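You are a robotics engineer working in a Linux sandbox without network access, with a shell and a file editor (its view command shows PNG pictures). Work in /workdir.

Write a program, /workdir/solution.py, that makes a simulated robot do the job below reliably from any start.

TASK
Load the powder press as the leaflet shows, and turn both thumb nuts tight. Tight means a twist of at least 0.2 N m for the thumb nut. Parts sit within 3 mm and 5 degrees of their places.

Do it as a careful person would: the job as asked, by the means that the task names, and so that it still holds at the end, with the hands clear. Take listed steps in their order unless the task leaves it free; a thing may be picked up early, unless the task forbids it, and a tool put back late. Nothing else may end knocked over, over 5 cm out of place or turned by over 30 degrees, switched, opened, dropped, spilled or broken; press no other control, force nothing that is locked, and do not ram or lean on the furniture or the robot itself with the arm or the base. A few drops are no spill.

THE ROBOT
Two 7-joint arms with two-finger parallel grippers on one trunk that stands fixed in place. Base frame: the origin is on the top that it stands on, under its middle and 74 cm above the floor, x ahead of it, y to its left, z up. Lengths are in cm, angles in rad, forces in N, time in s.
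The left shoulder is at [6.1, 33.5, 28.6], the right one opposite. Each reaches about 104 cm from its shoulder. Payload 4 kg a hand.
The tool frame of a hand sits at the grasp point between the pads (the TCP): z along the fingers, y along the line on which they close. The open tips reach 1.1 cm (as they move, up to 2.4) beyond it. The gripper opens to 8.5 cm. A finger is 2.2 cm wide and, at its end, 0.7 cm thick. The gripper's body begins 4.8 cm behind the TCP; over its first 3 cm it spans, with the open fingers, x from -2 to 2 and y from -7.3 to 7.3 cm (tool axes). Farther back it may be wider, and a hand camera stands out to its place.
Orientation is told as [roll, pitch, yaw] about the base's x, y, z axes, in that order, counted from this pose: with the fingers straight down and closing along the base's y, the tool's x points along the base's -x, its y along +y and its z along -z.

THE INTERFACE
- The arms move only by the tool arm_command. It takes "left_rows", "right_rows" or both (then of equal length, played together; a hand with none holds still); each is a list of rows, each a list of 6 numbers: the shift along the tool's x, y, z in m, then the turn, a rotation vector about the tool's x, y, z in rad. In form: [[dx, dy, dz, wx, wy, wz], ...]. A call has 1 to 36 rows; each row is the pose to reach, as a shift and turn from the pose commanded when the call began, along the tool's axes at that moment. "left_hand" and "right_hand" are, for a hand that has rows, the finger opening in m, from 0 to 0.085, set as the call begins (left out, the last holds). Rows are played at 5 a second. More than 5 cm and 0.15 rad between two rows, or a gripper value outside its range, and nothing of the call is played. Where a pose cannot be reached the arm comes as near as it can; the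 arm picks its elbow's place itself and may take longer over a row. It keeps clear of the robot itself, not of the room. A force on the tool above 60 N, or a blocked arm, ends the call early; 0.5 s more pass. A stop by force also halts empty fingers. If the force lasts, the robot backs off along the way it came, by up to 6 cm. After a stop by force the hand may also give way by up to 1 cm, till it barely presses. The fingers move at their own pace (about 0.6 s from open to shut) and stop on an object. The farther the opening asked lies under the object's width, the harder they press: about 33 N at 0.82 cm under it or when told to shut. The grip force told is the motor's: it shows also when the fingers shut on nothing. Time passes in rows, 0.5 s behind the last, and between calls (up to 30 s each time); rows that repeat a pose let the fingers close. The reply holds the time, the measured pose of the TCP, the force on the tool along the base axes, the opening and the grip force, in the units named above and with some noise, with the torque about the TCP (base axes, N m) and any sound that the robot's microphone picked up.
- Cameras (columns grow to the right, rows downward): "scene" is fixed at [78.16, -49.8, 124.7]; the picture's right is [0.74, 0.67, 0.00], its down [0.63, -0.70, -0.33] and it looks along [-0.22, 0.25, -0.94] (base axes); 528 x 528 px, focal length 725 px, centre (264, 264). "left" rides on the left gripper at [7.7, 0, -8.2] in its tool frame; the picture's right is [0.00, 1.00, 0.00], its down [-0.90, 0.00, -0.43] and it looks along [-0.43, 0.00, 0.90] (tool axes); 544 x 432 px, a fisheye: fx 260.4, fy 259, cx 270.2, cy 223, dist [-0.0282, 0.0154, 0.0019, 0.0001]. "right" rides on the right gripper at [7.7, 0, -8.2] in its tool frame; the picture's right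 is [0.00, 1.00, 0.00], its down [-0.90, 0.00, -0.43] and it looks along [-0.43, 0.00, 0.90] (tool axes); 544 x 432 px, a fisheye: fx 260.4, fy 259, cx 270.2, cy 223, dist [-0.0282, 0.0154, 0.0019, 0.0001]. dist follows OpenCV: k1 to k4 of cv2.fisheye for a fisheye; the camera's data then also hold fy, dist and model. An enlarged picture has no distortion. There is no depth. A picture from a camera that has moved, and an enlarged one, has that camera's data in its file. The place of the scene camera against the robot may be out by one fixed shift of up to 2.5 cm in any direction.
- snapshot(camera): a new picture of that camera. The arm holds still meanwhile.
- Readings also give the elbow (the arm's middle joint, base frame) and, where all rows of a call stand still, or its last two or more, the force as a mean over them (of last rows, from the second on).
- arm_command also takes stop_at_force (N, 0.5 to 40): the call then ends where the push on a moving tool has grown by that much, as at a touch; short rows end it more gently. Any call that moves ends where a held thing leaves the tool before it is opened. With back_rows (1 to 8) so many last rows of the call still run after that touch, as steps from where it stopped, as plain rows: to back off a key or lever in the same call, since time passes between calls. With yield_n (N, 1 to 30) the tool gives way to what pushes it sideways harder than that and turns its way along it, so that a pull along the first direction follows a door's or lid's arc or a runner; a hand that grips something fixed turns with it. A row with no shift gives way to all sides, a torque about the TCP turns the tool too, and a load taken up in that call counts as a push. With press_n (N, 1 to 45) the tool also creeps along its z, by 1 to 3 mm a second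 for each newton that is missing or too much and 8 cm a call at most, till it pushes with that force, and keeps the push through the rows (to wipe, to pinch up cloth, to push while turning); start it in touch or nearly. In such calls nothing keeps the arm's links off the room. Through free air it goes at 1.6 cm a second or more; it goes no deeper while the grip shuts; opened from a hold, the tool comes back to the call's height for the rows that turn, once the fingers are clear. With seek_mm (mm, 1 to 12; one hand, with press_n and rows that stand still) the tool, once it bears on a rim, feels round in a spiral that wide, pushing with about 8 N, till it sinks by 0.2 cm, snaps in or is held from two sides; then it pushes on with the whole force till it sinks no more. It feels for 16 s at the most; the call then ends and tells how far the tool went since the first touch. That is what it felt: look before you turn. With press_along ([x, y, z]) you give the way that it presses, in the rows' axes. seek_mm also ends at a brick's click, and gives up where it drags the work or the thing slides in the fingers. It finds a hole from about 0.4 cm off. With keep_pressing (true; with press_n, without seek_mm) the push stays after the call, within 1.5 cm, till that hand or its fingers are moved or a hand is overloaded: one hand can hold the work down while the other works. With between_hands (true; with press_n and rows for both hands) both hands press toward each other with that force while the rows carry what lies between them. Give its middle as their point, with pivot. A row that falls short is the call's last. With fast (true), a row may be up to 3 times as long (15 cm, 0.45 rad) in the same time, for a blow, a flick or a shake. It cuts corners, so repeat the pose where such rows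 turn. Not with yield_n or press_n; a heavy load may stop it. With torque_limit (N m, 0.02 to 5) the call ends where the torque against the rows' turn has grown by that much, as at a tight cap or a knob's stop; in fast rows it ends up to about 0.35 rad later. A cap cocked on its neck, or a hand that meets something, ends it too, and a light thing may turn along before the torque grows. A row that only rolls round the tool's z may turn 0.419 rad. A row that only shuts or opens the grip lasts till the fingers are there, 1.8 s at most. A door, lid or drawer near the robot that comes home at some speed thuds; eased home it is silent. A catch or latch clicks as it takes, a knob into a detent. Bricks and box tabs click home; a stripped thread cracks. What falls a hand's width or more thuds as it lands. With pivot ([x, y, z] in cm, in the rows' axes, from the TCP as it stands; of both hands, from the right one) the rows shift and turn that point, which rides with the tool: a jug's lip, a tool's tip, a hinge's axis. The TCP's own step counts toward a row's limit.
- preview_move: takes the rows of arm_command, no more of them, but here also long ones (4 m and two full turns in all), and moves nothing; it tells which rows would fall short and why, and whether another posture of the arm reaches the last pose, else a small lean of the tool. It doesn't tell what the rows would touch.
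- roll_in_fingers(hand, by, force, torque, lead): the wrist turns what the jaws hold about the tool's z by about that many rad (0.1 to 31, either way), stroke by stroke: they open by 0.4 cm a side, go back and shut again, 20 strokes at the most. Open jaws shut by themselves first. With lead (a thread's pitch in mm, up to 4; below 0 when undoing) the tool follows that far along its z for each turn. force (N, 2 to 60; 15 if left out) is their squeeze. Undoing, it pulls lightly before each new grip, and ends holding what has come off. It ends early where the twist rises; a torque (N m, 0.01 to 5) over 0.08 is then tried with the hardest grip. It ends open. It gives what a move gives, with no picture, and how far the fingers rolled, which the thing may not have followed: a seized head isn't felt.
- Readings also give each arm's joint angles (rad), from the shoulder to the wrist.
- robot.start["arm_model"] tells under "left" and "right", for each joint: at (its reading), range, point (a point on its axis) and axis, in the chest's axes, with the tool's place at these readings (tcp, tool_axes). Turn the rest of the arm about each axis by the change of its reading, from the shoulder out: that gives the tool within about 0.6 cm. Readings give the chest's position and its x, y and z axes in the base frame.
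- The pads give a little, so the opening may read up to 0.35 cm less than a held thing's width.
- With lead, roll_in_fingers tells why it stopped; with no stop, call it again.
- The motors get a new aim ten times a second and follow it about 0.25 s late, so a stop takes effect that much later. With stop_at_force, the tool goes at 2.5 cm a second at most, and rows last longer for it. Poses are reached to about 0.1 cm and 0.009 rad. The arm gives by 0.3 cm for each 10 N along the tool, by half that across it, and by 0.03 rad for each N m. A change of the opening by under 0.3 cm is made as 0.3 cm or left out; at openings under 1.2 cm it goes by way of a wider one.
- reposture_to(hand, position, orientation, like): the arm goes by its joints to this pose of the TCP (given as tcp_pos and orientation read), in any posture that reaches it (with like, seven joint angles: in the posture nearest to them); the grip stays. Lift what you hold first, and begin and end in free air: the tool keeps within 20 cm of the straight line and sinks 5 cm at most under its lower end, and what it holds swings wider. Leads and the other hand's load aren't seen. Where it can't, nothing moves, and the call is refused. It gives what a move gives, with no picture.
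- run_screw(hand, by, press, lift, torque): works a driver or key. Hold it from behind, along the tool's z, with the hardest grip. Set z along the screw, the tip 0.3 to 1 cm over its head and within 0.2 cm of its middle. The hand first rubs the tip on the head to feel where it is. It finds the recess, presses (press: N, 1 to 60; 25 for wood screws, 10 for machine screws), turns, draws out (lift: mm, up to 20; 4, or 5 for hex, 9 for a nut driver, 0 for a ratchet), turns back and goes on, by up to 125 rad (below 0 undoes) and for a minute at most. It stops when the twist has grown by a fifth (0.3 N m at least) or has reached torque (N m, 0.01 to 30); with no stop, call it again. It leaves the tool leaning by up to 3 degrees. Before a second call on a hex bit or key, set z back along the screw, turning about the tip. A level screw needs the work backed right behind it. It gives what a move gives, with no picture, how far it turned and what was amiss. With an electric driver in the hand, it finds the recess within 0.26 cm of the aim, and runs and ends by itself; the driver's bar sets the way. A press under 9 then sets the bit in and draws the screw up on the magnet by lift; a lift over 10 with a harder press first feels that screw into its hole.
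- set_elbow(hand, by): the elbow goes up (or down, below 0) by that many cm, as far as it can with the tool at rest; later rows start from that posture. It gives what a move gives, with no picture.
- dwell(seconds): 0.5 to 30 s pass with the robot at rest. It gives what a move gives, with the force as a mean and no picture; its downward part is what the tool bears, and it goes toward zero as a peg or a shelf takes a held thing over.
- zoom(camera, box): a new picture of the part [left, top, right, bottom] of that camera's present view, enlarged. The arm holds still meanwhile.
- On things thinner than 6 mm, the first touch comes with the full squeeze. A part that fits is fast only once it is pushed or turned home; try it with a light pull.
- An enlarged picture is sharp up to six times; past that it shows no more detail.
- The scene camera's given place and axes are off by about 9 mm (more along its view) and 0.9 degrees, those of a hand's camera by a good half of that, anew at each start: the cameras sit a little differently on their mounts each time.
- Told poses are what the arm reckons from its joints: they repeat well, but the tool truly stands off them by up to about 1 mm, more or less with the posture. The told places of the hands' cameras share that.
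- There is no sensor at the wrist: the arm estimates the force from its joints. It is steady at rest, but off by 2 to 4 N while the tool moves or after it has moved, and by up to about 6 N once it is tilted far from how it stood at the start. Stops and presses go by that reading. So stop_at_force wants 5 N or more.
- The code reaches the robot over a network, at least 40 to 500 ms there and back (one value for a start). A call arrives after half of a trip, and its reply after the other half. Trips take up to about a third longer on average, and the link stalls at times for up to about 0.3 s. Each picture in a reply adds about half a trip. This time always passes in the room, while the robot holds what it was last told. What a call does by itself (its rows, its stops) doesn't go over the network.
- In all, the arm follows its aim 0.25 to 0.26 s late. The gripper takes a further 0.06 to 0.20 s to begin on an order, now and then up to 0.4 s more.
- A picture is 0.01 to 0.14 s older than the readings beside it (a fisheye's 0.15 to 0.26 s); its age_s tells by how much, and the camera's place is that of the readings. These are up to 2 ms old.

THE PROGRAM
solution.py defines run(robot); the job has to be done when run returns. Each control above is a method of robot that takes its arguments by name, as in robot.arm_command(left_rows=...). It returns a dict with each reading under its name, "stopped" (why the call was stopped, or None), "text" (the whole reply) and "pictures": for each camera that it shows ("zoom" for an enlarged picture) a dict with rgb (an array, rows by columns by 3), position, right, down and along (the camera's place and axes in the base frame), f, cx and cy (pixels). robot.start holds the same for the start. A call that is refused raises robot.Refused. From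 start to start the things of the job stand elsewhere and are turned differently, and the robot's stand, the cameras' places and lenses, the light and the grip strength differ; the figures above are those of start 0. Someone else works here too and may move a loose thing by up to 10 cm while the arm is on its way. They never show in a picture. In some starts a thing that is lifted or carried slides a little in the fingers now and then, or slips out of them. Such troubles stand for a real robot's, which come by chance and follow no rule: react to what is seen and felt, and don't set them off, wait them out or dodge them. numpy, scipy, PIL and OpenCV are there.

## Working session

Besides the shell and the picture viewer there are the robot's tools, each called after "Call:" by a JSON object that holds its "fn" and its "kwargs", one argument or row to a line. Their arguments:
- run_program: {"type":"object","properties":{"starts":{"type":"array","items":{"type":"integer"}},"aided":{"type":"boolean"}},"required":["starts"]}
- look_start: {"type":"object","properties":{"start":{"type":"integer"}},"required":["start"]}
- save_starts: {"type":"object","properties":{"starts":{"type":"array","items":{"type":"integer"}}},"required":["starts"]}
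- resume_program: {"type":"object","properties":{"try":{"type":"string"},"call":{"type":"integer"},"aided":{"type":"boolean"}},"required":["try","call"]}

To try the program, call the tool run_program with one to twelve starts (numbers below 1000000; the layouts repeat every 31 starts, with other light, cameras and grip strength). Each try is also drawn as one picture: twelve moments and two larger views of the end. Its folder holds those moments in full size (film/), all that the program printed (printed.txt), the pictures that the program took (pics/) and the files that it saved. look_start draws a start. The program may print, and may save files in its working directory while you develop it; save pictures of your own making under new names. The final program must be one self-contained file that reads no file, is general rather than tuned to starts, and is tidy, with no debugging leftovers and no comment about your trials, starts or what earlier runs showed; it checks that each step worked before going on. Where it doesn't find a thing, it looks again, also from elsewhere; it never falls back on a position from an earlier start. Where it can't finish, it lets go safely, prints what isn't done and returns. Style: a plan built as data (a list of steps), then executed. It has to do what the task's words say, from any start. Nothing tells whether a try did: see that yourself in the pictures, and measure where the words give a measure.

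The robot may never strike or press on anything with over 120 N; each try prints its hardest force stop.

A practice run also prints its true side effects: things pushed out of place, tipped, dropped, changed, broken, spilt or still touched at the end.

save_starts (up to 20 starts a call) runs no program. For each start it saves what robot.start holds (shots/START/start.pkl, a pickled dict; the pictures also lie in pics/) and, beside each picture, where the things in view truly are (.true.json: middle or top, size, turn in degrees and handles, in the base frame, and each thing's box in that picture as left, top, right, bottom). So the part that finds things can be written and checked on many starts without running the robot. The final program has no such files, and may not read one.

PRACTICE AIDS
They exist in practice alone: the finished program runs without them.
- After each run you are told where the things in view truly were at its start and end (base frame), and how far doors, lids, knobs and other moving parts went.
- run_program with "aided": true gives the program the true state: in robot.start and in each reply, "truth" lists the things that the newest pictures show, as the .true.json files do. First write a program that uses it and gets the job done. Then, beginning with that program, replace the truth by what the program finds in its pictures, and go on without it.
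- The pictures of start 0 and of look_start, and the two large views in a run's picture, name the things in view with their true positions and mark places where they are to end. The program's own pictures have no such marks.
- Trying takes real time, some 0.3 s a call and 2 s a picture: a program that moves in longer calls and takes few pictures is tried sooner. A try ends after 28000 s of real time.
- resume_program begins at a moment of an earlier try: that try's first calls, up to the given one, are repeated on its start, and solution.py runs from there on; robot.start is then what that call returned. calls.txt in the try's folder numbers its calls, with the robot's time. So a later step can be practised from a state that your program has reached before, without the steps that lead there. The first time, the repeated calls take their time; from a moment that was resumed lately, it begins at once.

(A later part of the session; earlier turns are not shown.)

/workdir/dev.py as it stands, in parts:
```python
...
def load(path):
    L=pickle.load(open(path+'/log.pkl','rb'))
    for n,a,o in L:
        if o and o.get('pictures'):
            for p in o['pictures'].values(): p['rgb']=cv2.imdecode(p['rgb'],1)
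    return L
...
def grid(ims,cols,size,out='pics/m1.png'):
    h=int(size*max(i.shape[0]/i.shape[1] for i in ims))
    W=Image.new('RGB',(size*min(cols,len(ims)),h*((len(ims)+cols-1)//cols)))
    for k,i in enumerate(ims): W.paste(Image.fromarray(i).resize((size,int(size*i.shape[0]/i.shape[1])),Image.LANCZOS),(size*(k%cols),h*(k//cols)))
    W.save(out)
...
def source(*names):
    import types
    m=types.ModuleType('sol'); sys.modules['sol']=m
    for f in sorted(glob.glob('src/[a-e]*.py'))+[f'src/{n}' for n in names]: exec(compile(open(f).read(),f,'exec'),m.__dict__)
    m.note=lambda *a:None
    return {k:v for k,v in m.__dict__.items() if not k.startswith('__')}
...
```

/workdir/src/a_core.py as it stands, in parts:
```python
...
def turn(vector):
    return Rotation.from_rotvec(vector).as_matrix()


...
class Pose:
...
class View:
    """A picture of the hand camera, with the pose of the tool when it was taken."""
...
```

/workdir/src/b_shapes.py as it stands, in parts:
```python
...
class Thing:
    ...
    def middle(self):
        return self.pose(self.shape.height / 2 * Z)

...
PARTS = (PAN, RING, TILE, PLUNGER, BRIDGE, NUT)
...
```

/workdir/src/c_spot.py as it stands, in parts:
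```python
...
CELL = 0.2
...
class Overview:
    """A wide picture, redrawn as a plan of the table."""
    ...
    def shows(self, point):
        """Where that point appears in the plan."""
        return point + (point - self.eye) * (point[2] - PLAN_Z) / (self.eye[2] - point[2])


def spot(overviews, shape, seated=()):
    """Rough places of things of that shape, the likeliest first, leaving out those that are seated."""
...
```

View /workdir/runs/012_start5/film.png

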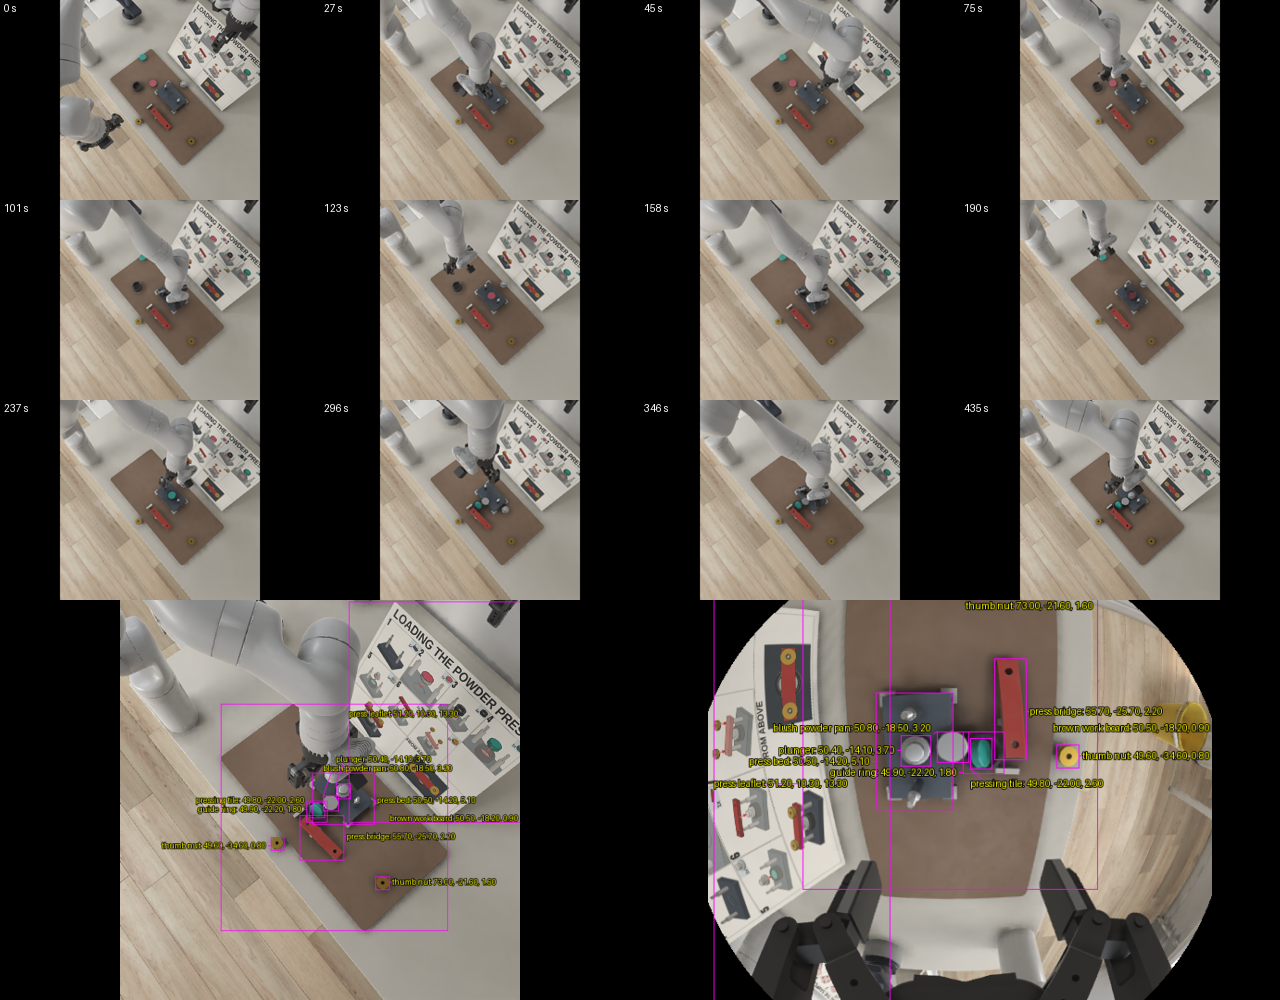

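```bash
cd /workdir && cat dev.py | head -80; cat t6.py; python3 - <<'E'
import pickle, numpy as np
np.set_printoptions(precision=3,suppress=True,linewidth=200)
log=pickle.load(open('runs/012_start5/log.pkl','rb'))
n=0
for e in log:
    if e[0] in('note','start'): 
        continue
    n+=1
    if 140<=n<=150 or 172<=n<=184:
        o=e[2]
        k={a:(b if not a.endswith('rows') else len(b)) for a,b in e[1].items()}
        print(n,e[0],k,o.get('clock'),o.get('right_tcp_pos'),o.get('right_orientation'),o.get('right_contact_force'),o.get('stopped'), [x for x in o.keys() if 'sound' in x or 'heard' in x])
        if n in(176,177): print(np.array(e[1]['right_rows'])); print(o['text'])
E
```

```text
import pickle, glob, sys, time, numpy as np, cv2
from PIL import Image
np.set_printoptions(precision=3,suppress=True,linewidth=170)
def load(path):
    L=pickle.load(open(path+'/log.pkl','rb'))
    for n,a,o in L:
        if o and o.get('pictures'):
            for p in o['pictures'].values(): p['rgb']=cv2.imdecode(p['rgb'],1)
    return L
def shots(L):
    """(note, picture, opening, reply) for every hand picture"""
    note=None; w=8.5; out=[]
    for n,a,o in L:
        if n=='note': note=a; continue
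        if 'right_grip_width' in o: w=o['right_grip_width']
        if n in('zoom','snapshot'): out.append((note,list(o['pictures'].values())[0],w,o))
    return out
def truth(L): return [a[1] for n,a,o in L if n=='note' and a[0]=='truth'][0]
def grid(ims,cols,size,out='pics/m1.png'):
    h=int(size*max(i.shape[0]/i.shape[1] for i in ims))
    W=Image.new('RGB',(size*min(cols,len(ims)),h*((len(ims)+cols-1)//cols)))
    for k,i in enumerate(ims): W.paste(Image.fromarray(i).resize((size,int(size*i.shape[0]/i.shape[1])),Image.LANCZOS),(size*(k%cols),h*(k//cols)))
    W.save(out)
RUNS=sorted(glob.glob('runs/009_*')+glob.glob('runs/010_*'))
def source(*names):
    import types
    m=types.ModuleType('sol'); sys.modules['sol']=m
    for f in sorted(glob.glob('src/[a-e]*.py'))+[f'src/{n}' for n in names]: exec(compile(open(f).read(),f,'exec'),m.__dict__)
    m.note=lambda *a:None
    return {k:v for k,v in m.__dict__.items() if not k.startswith('__')}
def draw(S,view,things,blockers=(),k=1.5):
    im=cv2.resize(view.rgb,None,fx=k,fy=k,interpolation=cv2.INTER_CUBIC)
    for t in things:
        for q in S['Edges'].expected(view,t,blockers).pixels: cv2.circle(im,tuple(np.round(((q+.5)*k-.5)*16).astype(int).tolist()),22,(0,255,0),-1,cv2.LINE_AA,4)
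    return im
from dev import *
S_=source(); globals().update(S_)
L=load('runs/011_start0'); SH={s.name:s for s in PARTS}
cal=[a for n,a,o in L if n=='note' and a[0]=='calibrated'][0]; err=Pose(cal[3],turn(cal[4])); bed=Thing(BED,Pose(cal[1],turn(cal[2])))
ims=[];last=None;w=8.5;seen=set()
for n,a,o in L:
    if o and 'right_grip_width' in o: w=o['right_grip_width']
    if n=='zoom': last=View(o['pictures']['zoom'],w,err)
    if n=='note' and a[0]=='feel':
        seen_n=sum(1 for s in seen if s[0]==a[1]); seen.add((a[1],seen_n))
        if seen_n==2:
            ax=a[3]; R=turn(swing(-Z,ax))@np.diag([1.,-1,-1]); t=Thing(SH[a[1]],last.tool@Pose(a[2],R))
            ims.append(draw(S_,last,[t],[bed]))
grid(ims,3,640)
140 zoom {'camera': 'right', 'box': [222, 226, 329, 333]} None None None None None []
141 zoom {'camera': 'right', 'box': [144, 109, 380, 344]} None None None None None []
142 arm_command {'right_rows': 2} 211.5 [50.58, -14.17, 8.05] [-0.009, 0.005, 2.644] [-1.1, -0.4, 0.2] None []
143 arm_command {'stop_at_force': 6.0, 'right_rows': 11} 214.4 [50.58, -14.14, 6.96] [-0.009, 0.003, 2.644] [-1.5, -1.4, 0.2] stopped in row 11 (right hand): the force on the tool changed by as much as was asked; the commanded pose now lies on the row's line, as far along as the tool got []
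144 arm_command {'right_rows': 4, 'right_hand': 0.044000000000000004} 216.1 [50.58, -14.14, 6.96] [-0.009, 0.003, 2.644] [-1.2, -1.4, -0.4] None []
145 arm_command {'right_rows': 6} 218.0 [50.55, -14.18, 11.0] [-0.009, 0.005, 2.644] [-0.2, 0.2, -0.7] None []
146 dwell {'seconds': 0.6} 219.2 [50.54, -14.17, 10.96] [-0.009, 0.003, 2.644] [-0.1, 0.3, -0.7] None []
147 zoom {'camera': 'right', 'box': [162, 108, 368, 315]} None None None None None []
148 zoom {'camera': 'right', 'box': [227, 188, 319, 280]} None None None None None []
149 arm_command {'right_rows': 3} 221.7 [50.51, -14.17, 13.03] [-0.009, 0.005, 2.644] [-1.1, 0.2, -0.8] None []
150 arm_command {'right_rows': 10, 'right_hand': 0.085} 224.3 [28.13, -17.99, 31.95] [0.002, 0.002, 1.571] [0.0, -1.0, -0.8] None []
172 zoom {'camera': 'right', 'box': [212, 215, 332, 334]} None None None None None []
173 arm_command {'right_rows': 4} 257.7 [49.55, -4.92, 6.66] [0.002, -0.003, -3.14] [-0.2, 0.6, -1.5] None []
174 dwell {'seconds': 0.6} 259.0 [49.55, -4.92, 6.65] [0.002, -0.003, -3.14] [-0.2, 0.6, -1.5] None []
175 zoom {'camera': 'right', 'box': [211, 215, 332, 336]} None None None None None []
176 arm_command {'right_rows': 9} 262.3 [50.43, -14.12, 8.94] [0.005, 0.019, 2.642] [-1.3, -1.1, -1.4] None []
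[[-0.     0.    -0.011 -0.    -0.     0.   ]
 [-0.     0.    -0.022 -0.    -0.     0.   ]
 [-0.     0.    -0.022 -0.    -0.     0.   ]
 [ 0.002  0.018 -0.022 -0.001  0.004  0.1  ]
 [ 0.004  0.037 -0.022 -0.002  0.007  0.201]
 [ 0.005  0.055 -0.022 -0.002  0.011  0.301]
 [ 0.007  0.074 -0.022 -0.002  0.015  0.401]
 [ 0.009  0.092 -0.022 -0.002  0.019  0.502]
 [ 0.009  0.092 -0.022 -0.002  0.019  0.502]]
clock: 262.3
left_tcp_pos: [52.0, 17.95, 42.01]
left_orientation: [0.0, 0.0, -0.002]
left_contact_force: [2.2, -2.1, 0.3]
left_ft_torque: [0.25, 0.34, 0.06]
left_grip_width: 8.5
left_finger_force: 0.0
left_joint angles: [0.159, 0.449, -0.302, 0.935, 0.133, 1.773, 2.738]
left_elbow: [24.01, 30.72, 66.62]
right_tcp_pos: [50.43, -14.12, 8.94]
right_orientation: [0.005, 0.019, 2.642]
right_contact_force: [-1.3, -1.1, -1.4]
right_ft_torque: [0.1, -0.06, 0.02]
right_grip_width: 2.2
right_finger_force: 42.7
right_joint angles: [0.161, 0.7, -0.396, 1.681, 0.37, 0.829, -1.222]
right_elbow: [32.59, -29.31, 60.89]
right joints allow a turn about the tool's z of: [2.967, -4.887]
chest position: [0.0, -0.01, 28.56]
chest axes: [[1.0, 0.0, 0.0], [0.0, 1.0, 0.0], [0.0, 0.0, 1.0]]
177 arm_command {'right_rows': 2} 263.4 [50.55, -14.08, 8.71] [0.005, 0.021, 2.644] [-0.6, -1.0, 2.0] None []
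[[ 0.    -0.     0.004  0.005 -0.002  0.   ]
 [ 0.    -0.     0.004  0.005 -0.002  0.   ]]
clock: 263.4
left_tcp_pos: [51.99, 17.95, 42.01]
left_orientation: [0.0, 0.0, -0.002]
left_contact_force: [2.2, -1.9, 0.1]
left_ft_torque: [0.23, 0.35, 0.06]
left_grip_width: 8.5
left_finger_force: 0.0
left_joint angles: [0.159, 0.449, -0.302, 0.935, 0.133, 1.773, 2.738]
left_elbow: [24.01, 30.72, 66.62]
right_tcp_pos: [50.55, -14.08, 8.71]
right_orientation: [0.005, 0.021, 2.644]
right_contact_force: [-0.6, -1.0, 2.0]
right_ft_torque: [0.21, -0.03, 0.03]
right_grip_width: 2.2
right_finger_force: 42.4
right_joint angles: [0.162, 0.705, -0.393, 1.681, 0.374, 0.822, -1.223]
right_elbow: [32.78, -29.2, 60.79]
right joints allow a turn about the tool's z of: [2.967, -4.887]
chest position: [0.0, -0.01, 28.56]
chest axes: [[1.0, 0.0, 0.0], [0.0, 1.0, 0.0], [0.0, 0.0, 1.0]]
178 dwell {'seconds': 0.6} 264.7 [50.55, -14.08, 8.71] [0.005, 0.021, 2.644] [-0.7, -1.0, 1.9] None []
179 zoom {'camera': 'right', 'box': [221, 225, 329, 332]} None None None None None []
180 zoom {'camera': 'right', 'box': [149, 109, 377, 338]} None None None None None []
181 arm_command {'right_rows': 4} 267.4 [50.48, -14.14, 9.51] [-0.002, 0.019, 2.636] [-0.4, -1.0, -1.4] None []
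182 arm_command {'right_rows': 16} 271.4 [61.69, -14.6, 9.48] [0.026, 0.208, 2.644] [-0.6, -1.3, -0.2] None []
183 arm_command {'right_rows': 6} 273.3 [61.82, -14.62, 5.75] [0.03, 0.209, 2.635] [-2.7, -1.5, 8.8] None []
184 arm_command {'stop_at_force': 6.0, 'right_rows': 16} 275.1 [61.81, -14.48, 5.71] [0.028, 0.208, 2.635] [-0.8, -0.9, 1.3] stopped in row 5 (right hand): the force on the tool changed by as much as was asked; the commanded pose now lies on the row's line, as far along as the tool got []
```

```bash
cd /workdir && cat > pv.py <<'E'
# usage: pv.py run call call ...
from dev import *
L=load(sys.argv[1]); want=[int(a) for a in sys.argv[2:]]
n=0; ims={}
for name,a,o in L:
    if name in('note','start'): continue
    n+=1
    if n in want and o.get('pictures'): ims[n]=list(o['pictures'].values())[0]['rgb']
print(list(ims))
grid(list(ims.values()),3 if len(ims)>4 else 2,520 if len(ims)>4 else 640)
E
python3 pv.py runs/012_start5 147 148 168 175 179 180
```

```text
[147, 148, 168, 175, 179, 180]
```

View /workdir/pics/m1.png

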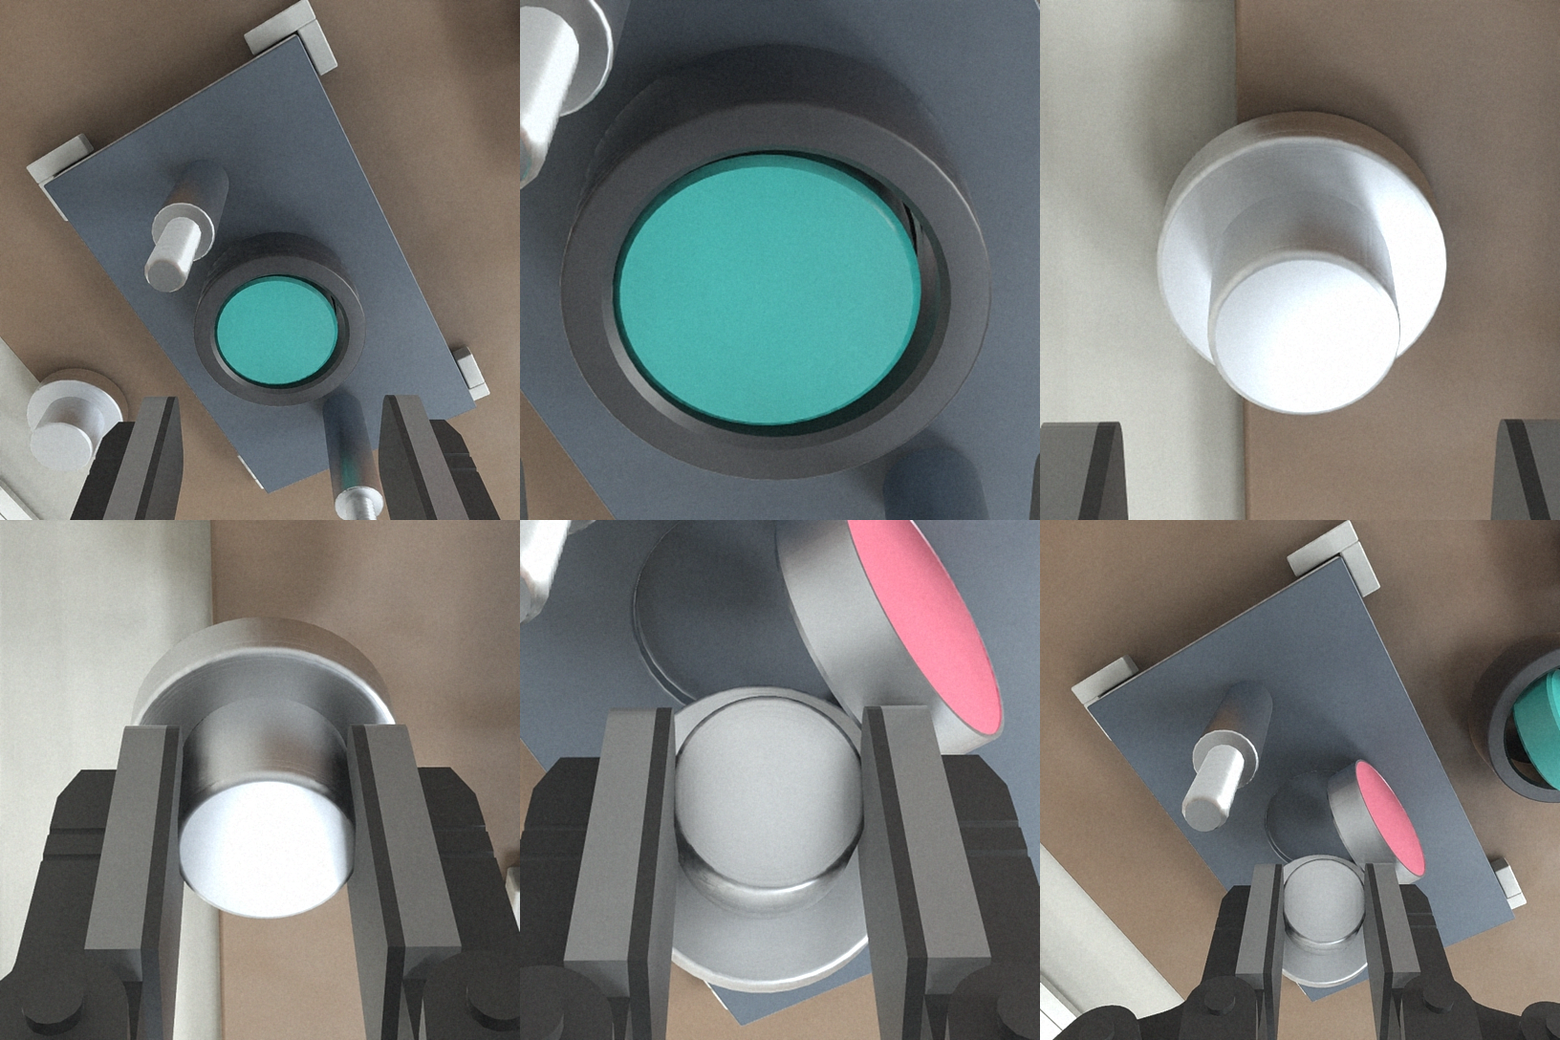

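```bash
cd /workdir && sed -n '/put the tile/,/put the first nut/p' runs/012_start6/notes.txt | cut -c1-200; echo; grep -h -B4 -A1 "no longer" runs/012_start0/notes.txt runs/012_start25/notes.txt | cut -c1-200
```

```text
 109  148.0 step put the tile into the ring
 125  168.5 measure tile [ 17.2   -14.834   0.021] 0.023 0.728 True
 125  168.5 grip tile [ 17.358 -14.54    2.978] (np.float64(4.057890510886816), array([-0.129,  0.077,  0.   ])) 4.799 0.512
 129  176.6 last look [-0.041  0.021  0.   ] 0.713
 133  182.1 feel tile [ 0.067 -0.032  2.937] [-0.149  0.016 -0.989] [-0.013 -0.033 -0.054] 0.915 3.560
 136  185.2 feel tile [ 0.073 -0.038  2.924] [-0.149  0.018 -0.989] [ 0.005 -0.006 -0.013] 0.834 3.560
 136  185.2 carry 8.903 [array([50.432, -7.097, -0.002])]
 138  189.5 trouble tile stopped in row 7 (right hand): the held thing left the tool; the comma
 144  195.6 measure tile [ 50.5   -14.072   2.404] 0.101 0.764 False
 159  215.9 measure tile [ 20.886 -12.464   0.398] 0.247 0.886 True
 159  215.9 grip tile [ 20.806 -12.334   3.352] (np.float64(3.2724923474893677), array([-0.057,  0.04 ,  0.   ])) 4.818 3.696
 163  222.6 last look [-0.005  0.006  0.   ] 0.856
 167  228.3 feel tile [ 0.18  -0.027  2.881] [-0.283  0.014 -0.959] [-0.019 -0.015 -0.023] 0.827 3.560
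 170  231.6 feel tile [ 0.177 -0.027  2.884] [-0.283  0.015 -0.959] [-0.003  0.001  0.003] 0.817 3.560
 170  231.6 rest [ 27.078 -13.02    3.504] (np.float64(3.2807876673736427), array([-0.054,  0.282,  0.   ]))
 170  231.6 carry 5.507 []
 173  237.9 lower 0.088 [ 26.498 -13.099   0.821] stopped in row 9 (right hand): the force on the tool changed by as muc [0.2, 1.0, 1.8]
 182  248.2 measure tile [ 50.527 -14.092   2.387] 0.096 0.761 False
 197  268.0 measure tile [ 26.539 -13.115   0.788] 0.003 0.900 True
 197  268.0 grip tile [ 26.537 -13.105   3.77 ] (np.float64(3.141592653589793), array([-0.003, -0.001,  0.   ])) 4.798 0.002
 201  274.1 last look [-0.032 -0.015  0.   ] 0.898
 205  280.0 feel tile [-0.039 -0.016  2.97 ] [ 0.006  0.003 -1.   ] [-0.01  -0.015 -0.021] 0.893 3.560
 208  282.9 feel tile [-0.051 -0.015  2.991] [ 0.005  0.004 -1.   ] [-0.012  0.     0.021] 0.914 3.560
 208  282.9 carry 8.292 [array([ 50.45 , -22.097,   0.002])]
 212  290.2 feel tile [-0.011 -0.02   2.938] [ 0.002  0.004 -1.   ] [ 0.04  -0.005 -0.053] 0.916 3.560
 213  290.2 bed [ 0.018 -0.008  0.002] 0.002 0.927
 213  290.2 line up [-0.064 -0.039 -0.032] 0.073
 215  294.6 lower 3.661 [ 50.58  -14.119   3.972] None [0.4, -0.3, 7.8]
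 219  299.3 bed [-0.009  0.003  0.002] 0.002 0.940
 220  299.3 inspect tile [ 0.094 -0.068  3.3  ] [0. 0. 1.] 0.892 True
 220  299.3 step put the plunger on the tile
 236  318.8 measure plunger [ 43.696 -40.419  -2.038] 0.309 0.095 True
 242  325.5 measure plunger [ 55.794 -39.819  -1.469] 0.831 0.117 True
 248  333.0 measure plunger [ 25.761 -40.349   2.063] 0.329 0.139 True
 272  363.1 measure plunger [ 63.248 -39.945  -1.892] 0.541 0.108 True
 278  370.1 measure plunger [ 66.787 -28.639   0.851] 0.007 0.874 True
 278  370.1 grip plunger [ 66.807 -28.655   4.545] (np.float64(3.141592653589793), array([ 0.005,  0.005, -0.   ])) 3.400 0.004
 282  376.4 last look [-0.002 -0.012  0.   ] 0.781
 286  382.3 feel plunger [ 0.032 -0.015  3.57 ] [ 0.015 -0.003 -1.   ] [ 0.034 -0.014 -0.072] 0.874 2.200
 289  385.5 feel plunger [ 0.043 -0.015  3.554] [ 0.013 -0.004 -1.   ] [ 0.011  0.    -0.016] 0.869 2.200
 289  385.5 carry 8.853 [array([ 50.45 , -22.097,   0.002])]
 293  392.6 feel plunger [ 0.037 -0.015  3.569] [ 0.014 -0.004 -1.   ] [-0.006 -0.     0.015] 0.881 2.200
 294  392.6 bed [ 0.    -0.     0.001] 0.002 0.921
 294  392.6 line up [-0.096  0.023 -0.006] 0.095
 296  396.2 lower 4.200 [ 50.542 -14.121   4.596] stopped in row 7 (right hand): the force on the tool changed by as muc [0.9, 0.0, 2.5]
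 300  400.7 bed [0.005 0.008 0.002] 0.002 0.856
 301  400.7 inspect plunger [ 0.052 -0.012  4.5  ] [0. 0. 1.] 0.781 True
 301  400.7 step put the bridge over the studs
 317  420.5 measure bridge [ 50.496 -25.565   1.897] 0.010 0.909 True
 317  420.5 grip bridge [ 50.471 -25.574   4.518] (np.float64(3.1447447899528918), array([ 0.003, -0.01 ,  0.   ])) 3.800 0.005
 321  427.2 last look [ 0.015  0.003 -0.   ] 0.895
 325  432.6 feel bridge [0.001 0.007 2.637] [ 0.002 -0.004 -1.   ] [-0.     0.005  0.006] 0.877 2.600
 328  436.3 feel bridge [-0.004 -0.006  2.637] [ 0.001 -0.004 -1.   ] [-0.005 -0.013 -0.   ] 0.850 2.600
 328  436.3 carry 12.737 []
 332  442.5 feel bridge [ 0.021 -0.031  2.595] [-0.    -0.004 -1.   ] [ 0.025 -0.025 -0.042] 0.828 2.600
 333  442.5 bed [-0.006  0.006 -0.001] 0.002 0.856
 333  442.5 line up [-0.041 -0.036 -0.016] 0.066
 335  449.4 lower 6.700 [ 50.481 -14.06    7.466] stopped in row 19 (right hand): the force on the tool changed by as mu [0.3, 1.3, 2.4]
 338  452.4 feel bridge [-0.025 -0.025  3.003] [ 0.003 -0.004 -1.   ] [-0.046  0.006  0.408] 0.871 2.600
 339  452.4 bed [ 0.012  0.003 -0.   ] 0.002 0.832
 339  452.4 line up [ 0.052 -0.017  0.379] 0.055
 341  459.7 lower 6.700 [ 50.556 -14.081   7.07 ] stopped in row 22 (right hand): the force on the tool changed by as mu [1.6, 2.3, 3.2]
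 345  464.1 bed [ 0.001 -0.005 -0.001] 0.002 0.832
 346  464.1 inspect bridge [ 0.058 -0.015  7.   ] [-0.  0.  1.] 0.846 False
 346  464.1 trouble bridge it does not sit in its place
 352  470.2 measure bridge [ 50.55  -14.109   7.104] 0.022 0.872 True
 352  470.2 step put the first nut on its stud

  70   95.1 step put the ring over the pan
  86  114.4 measure ring [ 39.442 -23.267   0.771] 0.004 0.838 True
  86  114.4 grip ring [ 39.45  -23.275   3.451] (np.float64(3.141592653589793), array([ 0.003,  0.003, -0.   ])) 6.192 0.002
  90  120.9 last look [ 0.063  0.078 -0.   ] 0.036
  91  123.0 trouble ring it is no longer where it was
 106  141.4 measure ring [ 33.959 -23.409   0.846] 0.006 0.738 True
--
 262  363.6 step put the first nut on its stud
 277  383.7 measure nut [ 75.174 -22.067   0.798] 0.004 0.909 True
 277  383.7 grip nut [ 75.014 -22.094   3.585] (np.float64(3.272492347489367), array([ 0.011, -0.069,  0.   ])) 4.177 0.225
 281  389.9 last look [-0.01   0.057  0.   ] 0.063
 282  392.1 trouble nut it is no longer where it was
 297  411.3 measure nut [ 75.051 -16.476   0.755] 0.004 0.917 True
```

```bash
cd /workdir && for r in runs/012_start*; do echo $r; grep -A1 -E "twist|roll" $r/notes.txt | grep -E "twist|roll|^ +-?[0-9]\.[0-9]" | cut -c1-260; done
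```

```text
runs/012_start0
 287  443.5 roll None 15.359 [ 45.822 -14.244  11.535] (np.float64(6.128176307115837), array([ 0.009,  0.001, -0.   ]))
 288  515.2 roll None 15.708 [ 45.822 -14.214  11.285] (np.float64(6.117185307179586), array([-0.002,  0.   ,  0.   ]))
 289  564.2 roll the twist at the wrist rose to the torque asked for 6.510 [ 45.822 -14.194  11.125] (np.float64(2.3620075000212504), array([ 0.001,  0.006, -0.   ]))
 329  595.9 twist 0.023 [ 0.327  0.137  0.237  0.057  0.097  0.227  0.337  0.457  0.397  0.227  0.187  0.027 -0.053 -0.013  0.097  0.337  0.267  0.237  0.077  0.027  0.057  0.297  0.367  0.457  0.377  0.317]
 375  714.5 roll None 15.184 [ 55.02  -14.21   11.672] (np.float64(0.023005000012083165), array([ 0.005, -0.002,  0.   ]))
 376  786.6 roll None 15.708 [ 55.03  -14.2    11.402] (np.float64(0.020999999999999908), array([ 0.005,  0.   , -0.   ]))
 377  836.3 roll the twist at the wrist rose to the torque asked for 6.964 [ 55.    -14.23   11.312] (np.float64(3.347150306745002), array([ 0.008,  0.009, -0.   ]))
 400  855.9 twist -0.058 [0.418 0.438 0.238 0.298 0.438 0.418 0.468 0.548 0.498]
runs/012_start10
 331  555.1 roll None 15.359 [ 45.912 -14.324  11.452] (np.float64(6.131180807148835), array([ 0.002,  0.009, -0.   ]))
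 332  627.3 roll None 15.708 [ 45.842 -14.374  11.212] (np.float64(6.126149306639583), array([ 0.013,  0.004, -0.   ]))
 333  676.6 roll the twist at the wrist rose to the torque asked for 6.510 [ 45.872 -14.374  11.062] (np.float64(2.3889939999274983), array([ 0.009,  0.008, -0.   ]))
 365  705.6 twist 0.020 [ 0.25  0.16 -0.03  0.05  0.14  0.3   0.38  0.43  0.46  0.32  0.3   0.2   0.35  0.46  0.53  0.47  0.39  0.34]
 411  829.5 roll None 15.184 [ 55.053 -14.367  11.624] (np.float64(0.0280385005454189), array([ 0.007, -0.011,  0.   ]))
 412  890.2 roll None 12.566 [ 55.113 -14.357  11.504] (np.float64(0.016984999863749017), array([-0.003, -0.01 ,  0.   ]))
 413  954.0 roll the twist at the wrist rose to the torque asked for 10.105 [ 55.063 -14.387  11.264] (np.float64(3.367185307179586), array([ 0.002, -0.007,  0.   ]))
 433  973.7 twist -0.034 [0.184 0.374 0.564 0.594 0.664 0.564]
runs/012_start2
 331  510.4 roll None 15.359 [ 45.821 -14.314  11.424] (np.float64(6.133197307327588), array([ 0.012, -0.004,  0.   ]))
 332  582.3 roll None 15.708 [ 45.871 -14.304  11.174] (np.float64(6.131185307179585), array([-0.   , -0.002,  0.   ]))
 333  631.2 roll the twist at the wrist rose to the torque asked for 6.510 [ 45.821 -14.324  11.054] (np.float64(2.365), array([0., 0., 0.]))
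 373  662.7 twist -0.137 [ 0.197  0.157  0.167  0.247  0.387  0.367  0.377  0.257  0.377  0.267  0.227  0.157  0.097  0.077  0.367  0.167  0.037  0.027 -0.053  0.117  0.277  0.267  0.247  0.407  0.477  0.347]
 381  685.6 roll the twist at the wrist rose to the torque asked for 0.017 [ 45.855 -14.348  10.934] (np.float64(2.3319959999933335), array([ 0.004, -0.002,  0.   ]))
 421  717.3 twist -0.150 [0.34 0.21 0.15 0.12 0.32 0.44 0.47 0.37 0.29 0.15 0.13 0.13 0.15 0.16 0.31 0.24 0.21 0.19 0.05 0.11 0.27 0.29 0.33 0.36 0.38 0.41]
 467  836.3 roll None 15.184 [ 55.033 -14.373  11.542] (np.float64(0.022986499898749457), array([-0.003, -0.009,  0.   ]))
 468  907.9 roll None 15.708 [ 55.023 -14.343  11.282] (np.float64(0.02400000000000002), array([-0.009, -0.   ,  0.   ]))
 469  958.9 roll the twist at the wrist rose to the torque asked for 7.138 [ 55.033 -14.323  11.242] (np.float64(3.258180807148836), array([-0.009, -0.002,  0.   ]))
 509  990.7 twist -0.079 [0.249 0.209 0.409 0.299 0.429 0.309 0.219 0.209 0.189 0.189 0.329 0.379 0.489 0.349 0.329 0.249 0.209 0.239 0.239 0.309 0.289 0.209 0.229 0.259 0.159 0.129]
runs/012_start25
 323  512.3 roll None 15.359 [ 45.996 -14.117  11.477] (np.float64(6.121167306950083), array([ 0.012,  0.001, -0.   ]))
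 324  584.2 roll None 15.708 [ 45.986 -14.097  11.287] (np.float64(6.1121933072009185), array([ 0.003, -0.005,  0.   ]))
 325  633.3 roll the twist at the wrist rose to the torque asked for 6.510 [ 45.976 -14.097  11.227] (np.float64(2.295), array([ 0.003, -0.004,  0.   ]))
 365  666.3 twist 0.037 [0.613 0.493 0.303 0.123 0.143 0.153 0.203 0.373 0.343 0.363 0.353 0.213 0.343 0.343 0.303 0.373 0.343 0.353 0.303 0.253 0.203 0.103 0.173 0.353 0.503 0.403]
 443  836.3 roll None 15.184 [ 55.117 -14.214  11.497] (np.float64(0.009022500198750727), array([ 0.009, -0.005,  0.   ]))
 444  895.9 roll None 12.566 [ 55.157 -14.214  11.237] (np.float64(0.001979999806665411), array([-0.004, -0.01 ,  0.   ]))
 445  962.2 roll the twist at the wrist rose to the torque asked for 10.350 [ 55.167 -14.204  11.057] (np.float64(2.960010000034167), array([-0.004,  0.005,  0.   ]))
 465  979.5 twist 0.044 [0.316 0.416 0.466 0.486 0.446 0.426]
runs/012_start5
runs/012_start6
 393  590.3 roll None 15.359 [ 45.808 -14.095  11.388] (np.float64(6.131170307103336), array([-0.007, -0.004,  0.   ]))
 394  661.9 roll None 15.708 [ 45.798 -14.125  11.148] (np.float64(6.12417830714867), array([ 0.007,  0.001, -0.   ]))
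 395  710.3 roll the twist at the wrist rose to the torque asked for 6.510 [ 45.858 -14.145  11.018] (np.float64(2.444982499892083), array([ 0.008,  0.002, -0.   ]))
 435  742.5 twist -0.077 [0.197 0.107 0.187 0.307 0.337 0.407 0.387 0.337 0.187 0.157 0.197 0.357 0.387 0.447 0.267 0.157 0.107 0.077 0.037 0.097 0.317 0.507 0.317 0.337 0.197 0.117]
 481  862.8 roll None 15.184 [ 55.025 -14.146  11.437] (np.float64(0.01900700003091682), array([ 0.007, -0.002,  0.   ]))
 482  934.6 roll None 15.708 [ 55.015 -14.056  11.097] (np.float64(0.01200750002124984), array([-0.005,  0.003,  0.   ]))
 483  984.7 roll the twist at the wrist rose to the torque asked for 6.964 [ 55.025 -14.116  11.057] (np.float64(3.3371853071795865), array([-0.012, -0.002,  0.   ]))
 520 1015.6 twist -0.092 [0.402 0.482 0.482 0.332 0.402 0.332 0.282 0.302 0.382 0.442 0.512 0.412 0.352 0.392 0.262 0.152 0.182 0.232 0.452 0.492 0.402 0.532 0.452]
```

```bash
cd /workdir && ls runs/012_start0; cat runs/012_start0/printed.txt | head; for r in runs/012_start*; do echo $r; grep -E "grip nut|measure nut|tight" $r/notes.txt | grep -v step | cut -c1-160; done; grep -E "roll_in|dwell" runs/012_start0/calls.txt | head -3; python3 - <<'E'
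import pickle, numpy as np
log=pickle.load(open('runs/012_start2/log.pkl','rb'))
n=0
for e in log:
    if e[0] in('note','start'): continue
    n+=1
    if n in(333,381): print(e[1]); print(e[2]['text'])
E
```

```text
calls.txt
film
film.png
log.pkl
notes.txt
pics
printed.txt
solution.py
  91  123.0 trouble ring it is no longer where it was
 334  600.3 tight 0.223 [-4.608 -0.056  8.2  ]
 405  860.2 tight 0.445 [ 4.471 -0.039  8.2  ]
The press is loaded and both nuts are tight.
runs/012_start0
 261  346.0 measure nut [ 72.033 -16.798   0.804] 0.005 0.935 True
 261  346.0 grip nut [ 72.047 -16.8     3.597] (np.float64(3.141592653589793), array([ 0.   ,  0.005, -0.   ])) 4.175 0.003
 334  600.3 tight 0.223 [-4.608 -0.056  8.2  ]
 349  618.3 measure nut [ 74.738 -22.685   0.775] 0.006 0.911 True
 349  618.3 grip nut [ 74.753 -22.687   3.568] (np.float64(3.141592653589793), array([ 0.001,  0.006, -0.   ])) 4.174 0.003
 405  860.2 tight 0.445 [ 4.471 -0.039  8.2  ]
runs/012_start10
 305  453.9 measure nut [ 71.772 -17.491   0.772] 0.013 0.820 True
 305  453.9 grip nut [ 71.801 -17.515   3.564] (np.float64(3.141592653589793), array([ 0.008,  0.01 , -0.   ])) 4.180 0.007
 370  710.3 tight 0.373 [-4.612 -0.059  8.2  ]
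 385  730.1 measure nut [ 57.901 -30.914   0.781] 0.003 0.930 True
 385  730.1 grip nut [ 57.907 -30.911   3.574] (np.float64(3.141592653589793), array([-0.001,  0.002,  0.   ])) 4.178 0.001
 438  978.3 tight 0.491 [ 4.642 -0.037  8.2  ]
runs/012_start2
 305  410.3 measure nut [ 53.251 -34.692  -0.002] 0.012 0.888 True
 305  410.3 grip nut [ 53.283 -34.702   2.791] (np.float64(1.8325957145940457), array([ 0.004,  0.011, -0.   ])) 4.180 0.163
 378  667.1 tight 0.212 [-4.623 -0.067  8.2  ]
 426  721.8 tight 0.255 [-4.628 -0.066  8.2  ]
 441  740.0 measure nut [ 68.751 -20.702   0.727] 0.006 0.896 True
 441  740.0 grip nut [ 68.754 -20.702   3.519] (np.float64(3.141592653589793), array([0., 0., 0.])) 4.177 0.013
 514  995.0 tight 0.246 [ 4.578 -0.066  8.2  ]
runs/012_start25
 277  383.7 measure nut [ 75.174 -22.067   0.798] 0.004 0.909 True
 277  383.7 grip nut [ 75.014 -22.094   3.585] (np.float64(3.272492347489367), array([ 0.011, -0.069,  0.   ])) 4.177 0.225
 297  411.3 measure nut [ 75.051 -16.476   0.755] 0.004 0.917 True
 297  411.3 grip nut [ 74.894 -16.517   3.542] (np.float64(3.6651914291880914), array([ 0.017, -0.068,  0.   ])) 4.177 0.479
 370  670.7 tight 0.309 [-4.597 -0.06   8.2  ]
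 385  689.8 measure nut [ 82.606 -12.85    0.034] 0.031 0.838 True
 385  689.8 grip nut [ 81.947 -13.02    2.721] (np.float64(3.4033920413889422), array([ 0.078, -0.29 ,  0.   ])) 4.179 4.307
 417  738.2 measure nut [ 68.605 -13.165   0.806] 0.006 0.919 True
 417  738.2 grip nut [ 68.62  -13.17    3.599] (np.float64(3.141592653589793), array([ 0.002,  0.005, -0.   ])) 4.176 0.003
 470  984.0 tight 0.426 [ 4.596 -0.055  8.2  ]
runs/012_start5
runs/012_start6
 367  491.0 measure nut [ 47.188 -31.967   0.867] 0.011 0.881 True
 367  491.0 grip nut [ 47.204 -31.942   3.66 ] (np.float64(3.141592653589793), array([-0.009,  0.006,  0.   ])) 4.180 0.005
 440  746.9 tight 0.229 [-4.589 -0.073  8.2  ]
 455  765.5 measure nut [ 73.373 -22.077   0.801] 0.005 0.911 True
 455  765.5 grip nut [ 73.387 -22.071   3.594] (np.float64(3.141592653589793), array([-0.002,  0.005,  0.   ])) 4.174 0.003
 525 1019.9 tight 0.354 [ 4.61 -0.06  8.2 ]
4 14.0 s dwell
7 17.1 s dwell
10 20.2 s dwell
{'hand': 'right', 'by': 31, 'force': 20, 'torque': 0.3, 'lead': 1.25}
clock: 631.2
left_tcp_pos: [51.94, 18.01, 41.98]
left_orientation: [-0.002, 0.0, 0.0]
left_contact_force: [0.5, 0.1, -1.5]
left_mean force: [0.41, -0.02, -1.49]
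left_ft_torque: [0.08, 0.29, 0.39]
left_grip_width: 8.52
left_finger_force: 0.0
left_joint angles: [0.052, 0.473, -0.518, 0.935, 0.232, 1.78, 2.669]
left_elbow: [24.89, 32.6, 66.22]
right_tcp_pos: [45.87, -14.28, 11.04]
right_orientation: [0.0, 0.0, 2.365]
right_contact_force: [-1.1, 1.6, 1.0]
right_mean force: [-0.81, 1.69, 1.03]
right_ft_torque: [-0.2, -0.22, -0.24]
right_grip_width: 4.48
right_finger_force: 0.1
right_joint angles: [0.621, 0.557, 0.267, 1.822, -0.197, 0.789, -1.03]
right_elbow: [24.49, -20.52, 64.21]
chest position: [-0.01, 0.01, 28.59]
chest axes: [[1.0, 0.0, 0.0], [0.0, 1.0, 0.0], [0.0, 0.0, 1.0]]
fingers rolled: 6.51
strokes: 5
stopped: the twist at the wrist rose to the torque asked for
{'hand': 'right', 'by': 31, 'force': 20, 'torque': 0.3, 'lead': 1.25}
clock: 685.6
left_tcp_pos: [51.94, 18.01, 41.98]
left_orientation: [-0.002, 0.0, 0.0]
left_contact_force: [0.6, -0.1, -1.6]
left_mean force: [0.51, -0.01, -1.47]
left_ft_torque: [0.11, 0.3, 0.38]
left_grip_width: 8.52
left_finger_force: 0.0
left_joint angles: [0.052, 0.473, -0.518, 0.935, 0.232, 1.78, 2.669]
left_elbow: [24.89, 32.6, 66.22]
right_tcp_pos: [45.89, -14.29, 10.92]
right_orientation: [-0.004, -0.002, 2.332]
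right_contact_force: [0.9, -1.0, 0.7]
right_mean force: [0.98, -1.04, 0.58]
right_ft_torque: [0.0, 0.3, -0.07]
right_grip_width: 4.48
right_finger_force: 0.0
right_joint angles: [0.637, 0.56, 0.291, 1.826, -0.222, 0.785, -1.038]
right_elbow: [24.39, -20.1, 64.09]
chest position: [-0.01, 0.01, 28.59]
chest axes: [[1.0, 0.0, 0.0], [0.0, 1.0, 0.0], [0.0, 0.0, 1.0]]
fingers rolled: 0.017
strokes: 2
stopped: the twist at the wrist rose to the torque asked for
```

```bash
cd /workdir && python3 - <<'E'
import pickle, glob, numpy as np
for r in sorted(glob.glob('runs/012_*')):
    log=pickle.load(open(r+'/log.pkl','rb'))
    for i,e in enumerate(log):
        if e[0]=='note' and e[1][0]=='twist':
            seq=[x for x in log[i-4:i+5] if x[0]=='arm_command' or x[0]=='dwell']
            print(r,[ (x[2]['right_ft_torque'][2],x[2]['right_orientation'][2],x[2]['right_finger_force']) for x in seq])
            k=len(e[1][2])
            seq=[x for x in log[i-k-13:i] if x[0]=='arm_command']
            print('    ',[x[2]['right_ft_torque'][2] for x in seq])
E
```

```text
runs/012_start0 [(0.39, 1.503, 32.3), (0.48, 1.461, 32.9), (0.4, 1.405, 33.1), (0.34, 1.353, 32.4), (0.01, 1.344, 0.1), (-0.11, 1.344, 0.0), (-0.12, 1.344, 0.1)]
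     [0.01, -0.03, -0.02, 0.18, 0.04, -0.01, 0.0, -0.06, 0.01, 0.07, 0.09, 0.0, 0.02, 0.35, 0.16, 0.26, 0.08, 0.12, 0.25, 0.36, 0.48, 0.42, 0.25, 0.21, 0.05, -0.03, 0.01, 0.12, 0.36, 0.29, 0.26, 0.1, 0.05, 0.08, 0.32, 0.39, 0.48, 0.4, 0.34]
runs/012_start0 [(0.36, 2.353, 32.6), (0.41, 2.302, 32.6), (0.49, 2.259, 32.7), (0.44, 2.211, 33.2), (0.08, 2.191, 0.1), (-0.13, 2.191, 0.1), (-0.13, 2.191, 0.0)]
     [-0.09, -0.04, -0.08, 0.03, -0.14, -0.02, 0.0, -0.06, 0.04, -0.04, -0.08, -0.22, -0.18, 0.36, 0.38, 0.18, 0.24, 0.38, 0.36, 0.41, 0.49, 0.44]
runs/012_start10 [(0.55, 1.915, 42.7), (0.49, 1.859, 42.8), (0.41, 1.805, 42.7), (0.36, 1.754, 43.0), (0.01, 1.744, 0.0), (-0.16, 1.744, 0.1), (-0.14, 1.744, 0.1)]
     [-0.06, -0.05, 0.0, 0.0, 0.09, 0.09, 0.12, 0.04, -0.03, 0.02, 0.01, 0.01, 0.01, 0.27, 0.18, -0.01, 0.07, 0.16, 0.32, 0.4, 0.45, 0.48, 0.34, 0.32, 0.22, 0.37, 0.48, 0.55, 0.49, 0.41, 0.36]
runs/012_start10 [(0.53, 2.504, 43.0), (0.56, 2.452, 42.3), (0.63, 2.405, 42.8), (0.53, 2.356, 42.9), (0.05, 2.344, 0.0), (0.08, 2.344, 0.1), (0.06, 2.344, 0.1)]
     [-0.03, 0.0, -0.12, -0.15, -0.06, 0.03, -0.02, 0.01, 0.02, 0.01, 0.0, -0.1, -0.18, 0.15, 0.34, 0.53, 0.56, 0.63, 0.53]
runs/012_start2 [(0.11, 1.505, 24.1), (0.27, 1.454, 23.7), (0.34, 1.401, 23.4), (0.21, 1.353, 23.5), (0.05, 1.344, 0.0), (-0.32, 1.344, 0.1), (-0.32, 1.344, 0.1)]
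     [-0.19, -0.13, -0.19, -0.17, -0.16, -0.15, -0.17, -0.02, -0.08, -0.11, -0.14, -0.13, -0.12, 0.06, 0.02, 0.03, 0.11, 0.25, 0.23, 0.24, 0.12, 0.24, 0.13, 0.09, 0.02, -0.04, -0.06, 0.23, 0.03, -0.1, -0.11, -0.19, -0.02, 0.14, 0.13, 0.11, 0.27, 0.34, 0.21]
runs/012_start2 [(0.18, 1.509, 23.4), (0.21, 1.454, 23.8), (0.23, 1.403, 23.6), (0.26, 1.352, 23.7), (0.02, 1.346, 0.1), (-0.14, 1.346, 0.1), (-0.16, 1.346, 0.0)]
     [-0.25, -0.14, -0.02, -0.11, -0.22, -0.03, -0.07, -0.32, -0.29, -0.16, -0.17, -0.02, 0.05, 0.19, 0.06, 0.0, -0.03, 0.17, 0.29, 0.32, 0.22, 0.14, 0.0, -0.02, -0.02, 0.0, 0.01, 0.16, 0.09, 0.06, 0.04, -0.1, -0.04, 0.12, 0.14, 0.18, 0.21, 0.23, 0.26]
runs/012_start2 [(0.15, 1.505, 23.9), (0.18, 1.45, 23.6), (0.08, 1.403, 23.6), (0.05, 1.352, 23.9), (-0.01, 1.344, 0.0), (-0.32, 1.344, 0.1), (-0.3, 1.344, 0.1)]
     [-0.03, -0.11, 0.09, -0.08, 0.02, -0.02, -0.2, -0.13, -0.06, 0.03, -0.36, -0.1, -0.01, 0.17, 0.13, 0.33, 0.22, 0.35, 0.23, 0.14, 0.13, 0.11, 0.11, 0.25, 0.3, 0.41, 0.27, 0.25, 0.17, 0.13, 0.16, 0.16, 0.23, 0.21, 0.13, 0.15, 0.18, 0.08, 0.05]
runs/012_start25 [(0.21, 1.496, 43.8), (0.39, 1.451, 43.6), (0.54, 1.408, 44.2), (0.44, 1.358, 44.0), (0.09, 1.338, 0.1), (-0.04, 1.34, 0.0), (-0.04, 1.34, 0.0)]
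     [0.0, -0.01, 0.1, 0.01, -0.07, 0.04, -0.01, -0.05, 0.05, 0.12, 0.15, 0.11, 0.09, 0.65, 0.53, 0.34, 0.16, 0.18, 0.19, 0.24, 0.41, 0.38, 0.4, 0.39, 0.25, 0.38, 0.38, 0.34, 0.41, 0.38, 0.39, 0.34, 0.29, 0.24, 0.14, 0.21, 0.39, 0.54, 0.44]
runs/012_start25 [(0.51, 2.51, 44.5), (0.53, 2.457, 44.1), (0.49, 2.407, 43.8), (0.47, 2.351, 43.6), (0.11, 2.342, 0.1), (-0.02, 2.342, 0.1), (-0.02, 2.342, 0.0)]
     [0.05, 0.11, 0.14, 0.1, 0.12, 0.08, -0.03, 0.02, 0.02, -0.03, -0.04, -0.01, -0.06, 0.36, 0.46, 0.51, 0.53, 0.49, 0.47]
runs/012_start6 [(0.24, 1.508, 39.6), (0.26, 1.455, 38.5), (0.12, 1.41, 38.8), (0.04, 1.358, 39.2), (-0.19, 1.348, 0.1), (-0.21, 1.348, 0.1), (-0.21, 1.349, 0.0)]
     [-0.13, -0.15, -0.07, -0.03, -0.02, -0.08, -0.16, -0.15, 0.02, 0.01, 0.0, -0.16, -0.1, 0.12, 0.03, 0.11, 0.23, 0.26, 0.33, 0.31, 0.26, 0.11, 0.08, 0.12, 0.28, 0.31, 0.37, 0.19, 0.08, 0.03, 0.0, -0.04, 0.02, 0.24, 0.43, 0.24, 0.26, 0.12, 0.04]
runs/012_start6 [(0.4, 1.658, 38.7), (0.31, 1.607, 38.5), (0.44, 1.557, 38.8), (0.36, 1.508, 38.4), (0.08, 1.499, 0.1), (-0.11, 1.499, 0.1), (-0.09, 1.499, 0.0)]
     [-0.14, -0.08, -0.13, -0.11, -0.08, -0.04, -0.11, -0.11, -0.07, -0.09, -0.14, 0.0, -0.08, 0.31, 0.39, 0.39, 0.24, 0.31, 0.24, 0.19, 0.21, 0.29, 0.35, 0.42, 0.32, 0.26, 0.3, 0.17, 0.06, 0.09, 0.14, 0.36, 0.4, 0.31, 0.44, 0.36]
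```

```bash
cd /workdir && cat > t8.py <<'E'
# survey ranks from a run log: t8.py run shape call0 call1
from dev import *
S_=source(); globals().update(S_)
L=load(sys.argv[1]); shape={s.name:s for s in PARTS}[sys.argv[2]]; c0,c1=map(int,sys.argv[3:5])
cal=[a for n,a,o in L if n=='note' and a[0]=='calibrated'][0]; err=Pose(cal[3],turn(cal[4]))
k=0; vs=[]
for n,a,o in L:
    if n in('note','start'): continue
    k+=1
    if c0<=k<=c1 and n=='snapshot': vs.append(View(o['pictures']['right'],8.5,err))
ov=[Overview(v) for v in vs]
for o in ov: print([(round(float(s),2),t.middle.round(1).tolist()) for s,t in spot([o],shape)[:5]])
print([(round(float(s),2),t.middle.round(1).tolist()) for s,t in spot(ov,shape)[:6]])
if len(sys.argv)>5:
    p=np.array([float(sys.argv[5]),float(sys.argv[6]),3.2])
    for o in ov:
        q=o.shows(p); i,j=int((q[1]+40)/CELL),int((q[0]-6)/CELL); print(o.tints[i-2:i+3,j-2:j+3].mean((0,1)),o.tints[i-8:i+9,j-8:j+9].mean((0,1)),o.trust[i,j])
grid([v.rgb for v in vs],3,544)
E
python3 t8.py runs/012_start6 plunger 221 231 66.8 -28.8
```

```text
[(0.16, [28.8, -39.8, 0.6]), (0.15, [42.0, -40.0, 0.6]), (0.14, [14.0, -39.8, 0.6]), (0.14, [10.6, -39.8, 0.6]), (0.13, [19.6, -40.0, 0.6])]
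[(0.13, [63.6, -39.8, 0.6]), (0.13, [42.4, -39.8, 0.6]), (0.13, [26.6, -39.6, 0.6]), (0.13, [56.8, -39.4, 0.6]), (0.13, [67.0, -28.6, 0.6])]
[(0.17, [79.2, -39.8, 0.6]), (0.14, [54.8, -39.8, 0.6]), (0.14, [65.0, -40.0, 0.6]), (0.13, [51.2, -39.8, 0.6]), (0.13, [66.8, -28.8, 0.6])]
[(0.29, [42.0, -40.0, 0.6]), (0.27, [54.8, -39.8, 0.6]), (0.23, [26.6, -39.6, 0.6]), (0.22, [66.8, -28.8, 0.6]), (0.22, [36.8, -40.0, 0.6]), (0.22, [50.8, -40.0, 0.6])]
[-0.257  0.2    0.385] [-0.197  0.153  0.139] 0.5792070174083596
[-0.264  0.203  0.315] [-0.217  0.171  0.088] 0.9814852506316525
[-0.267  0.207  0.368] [-0.24   0.189  0.193] 1.0
```

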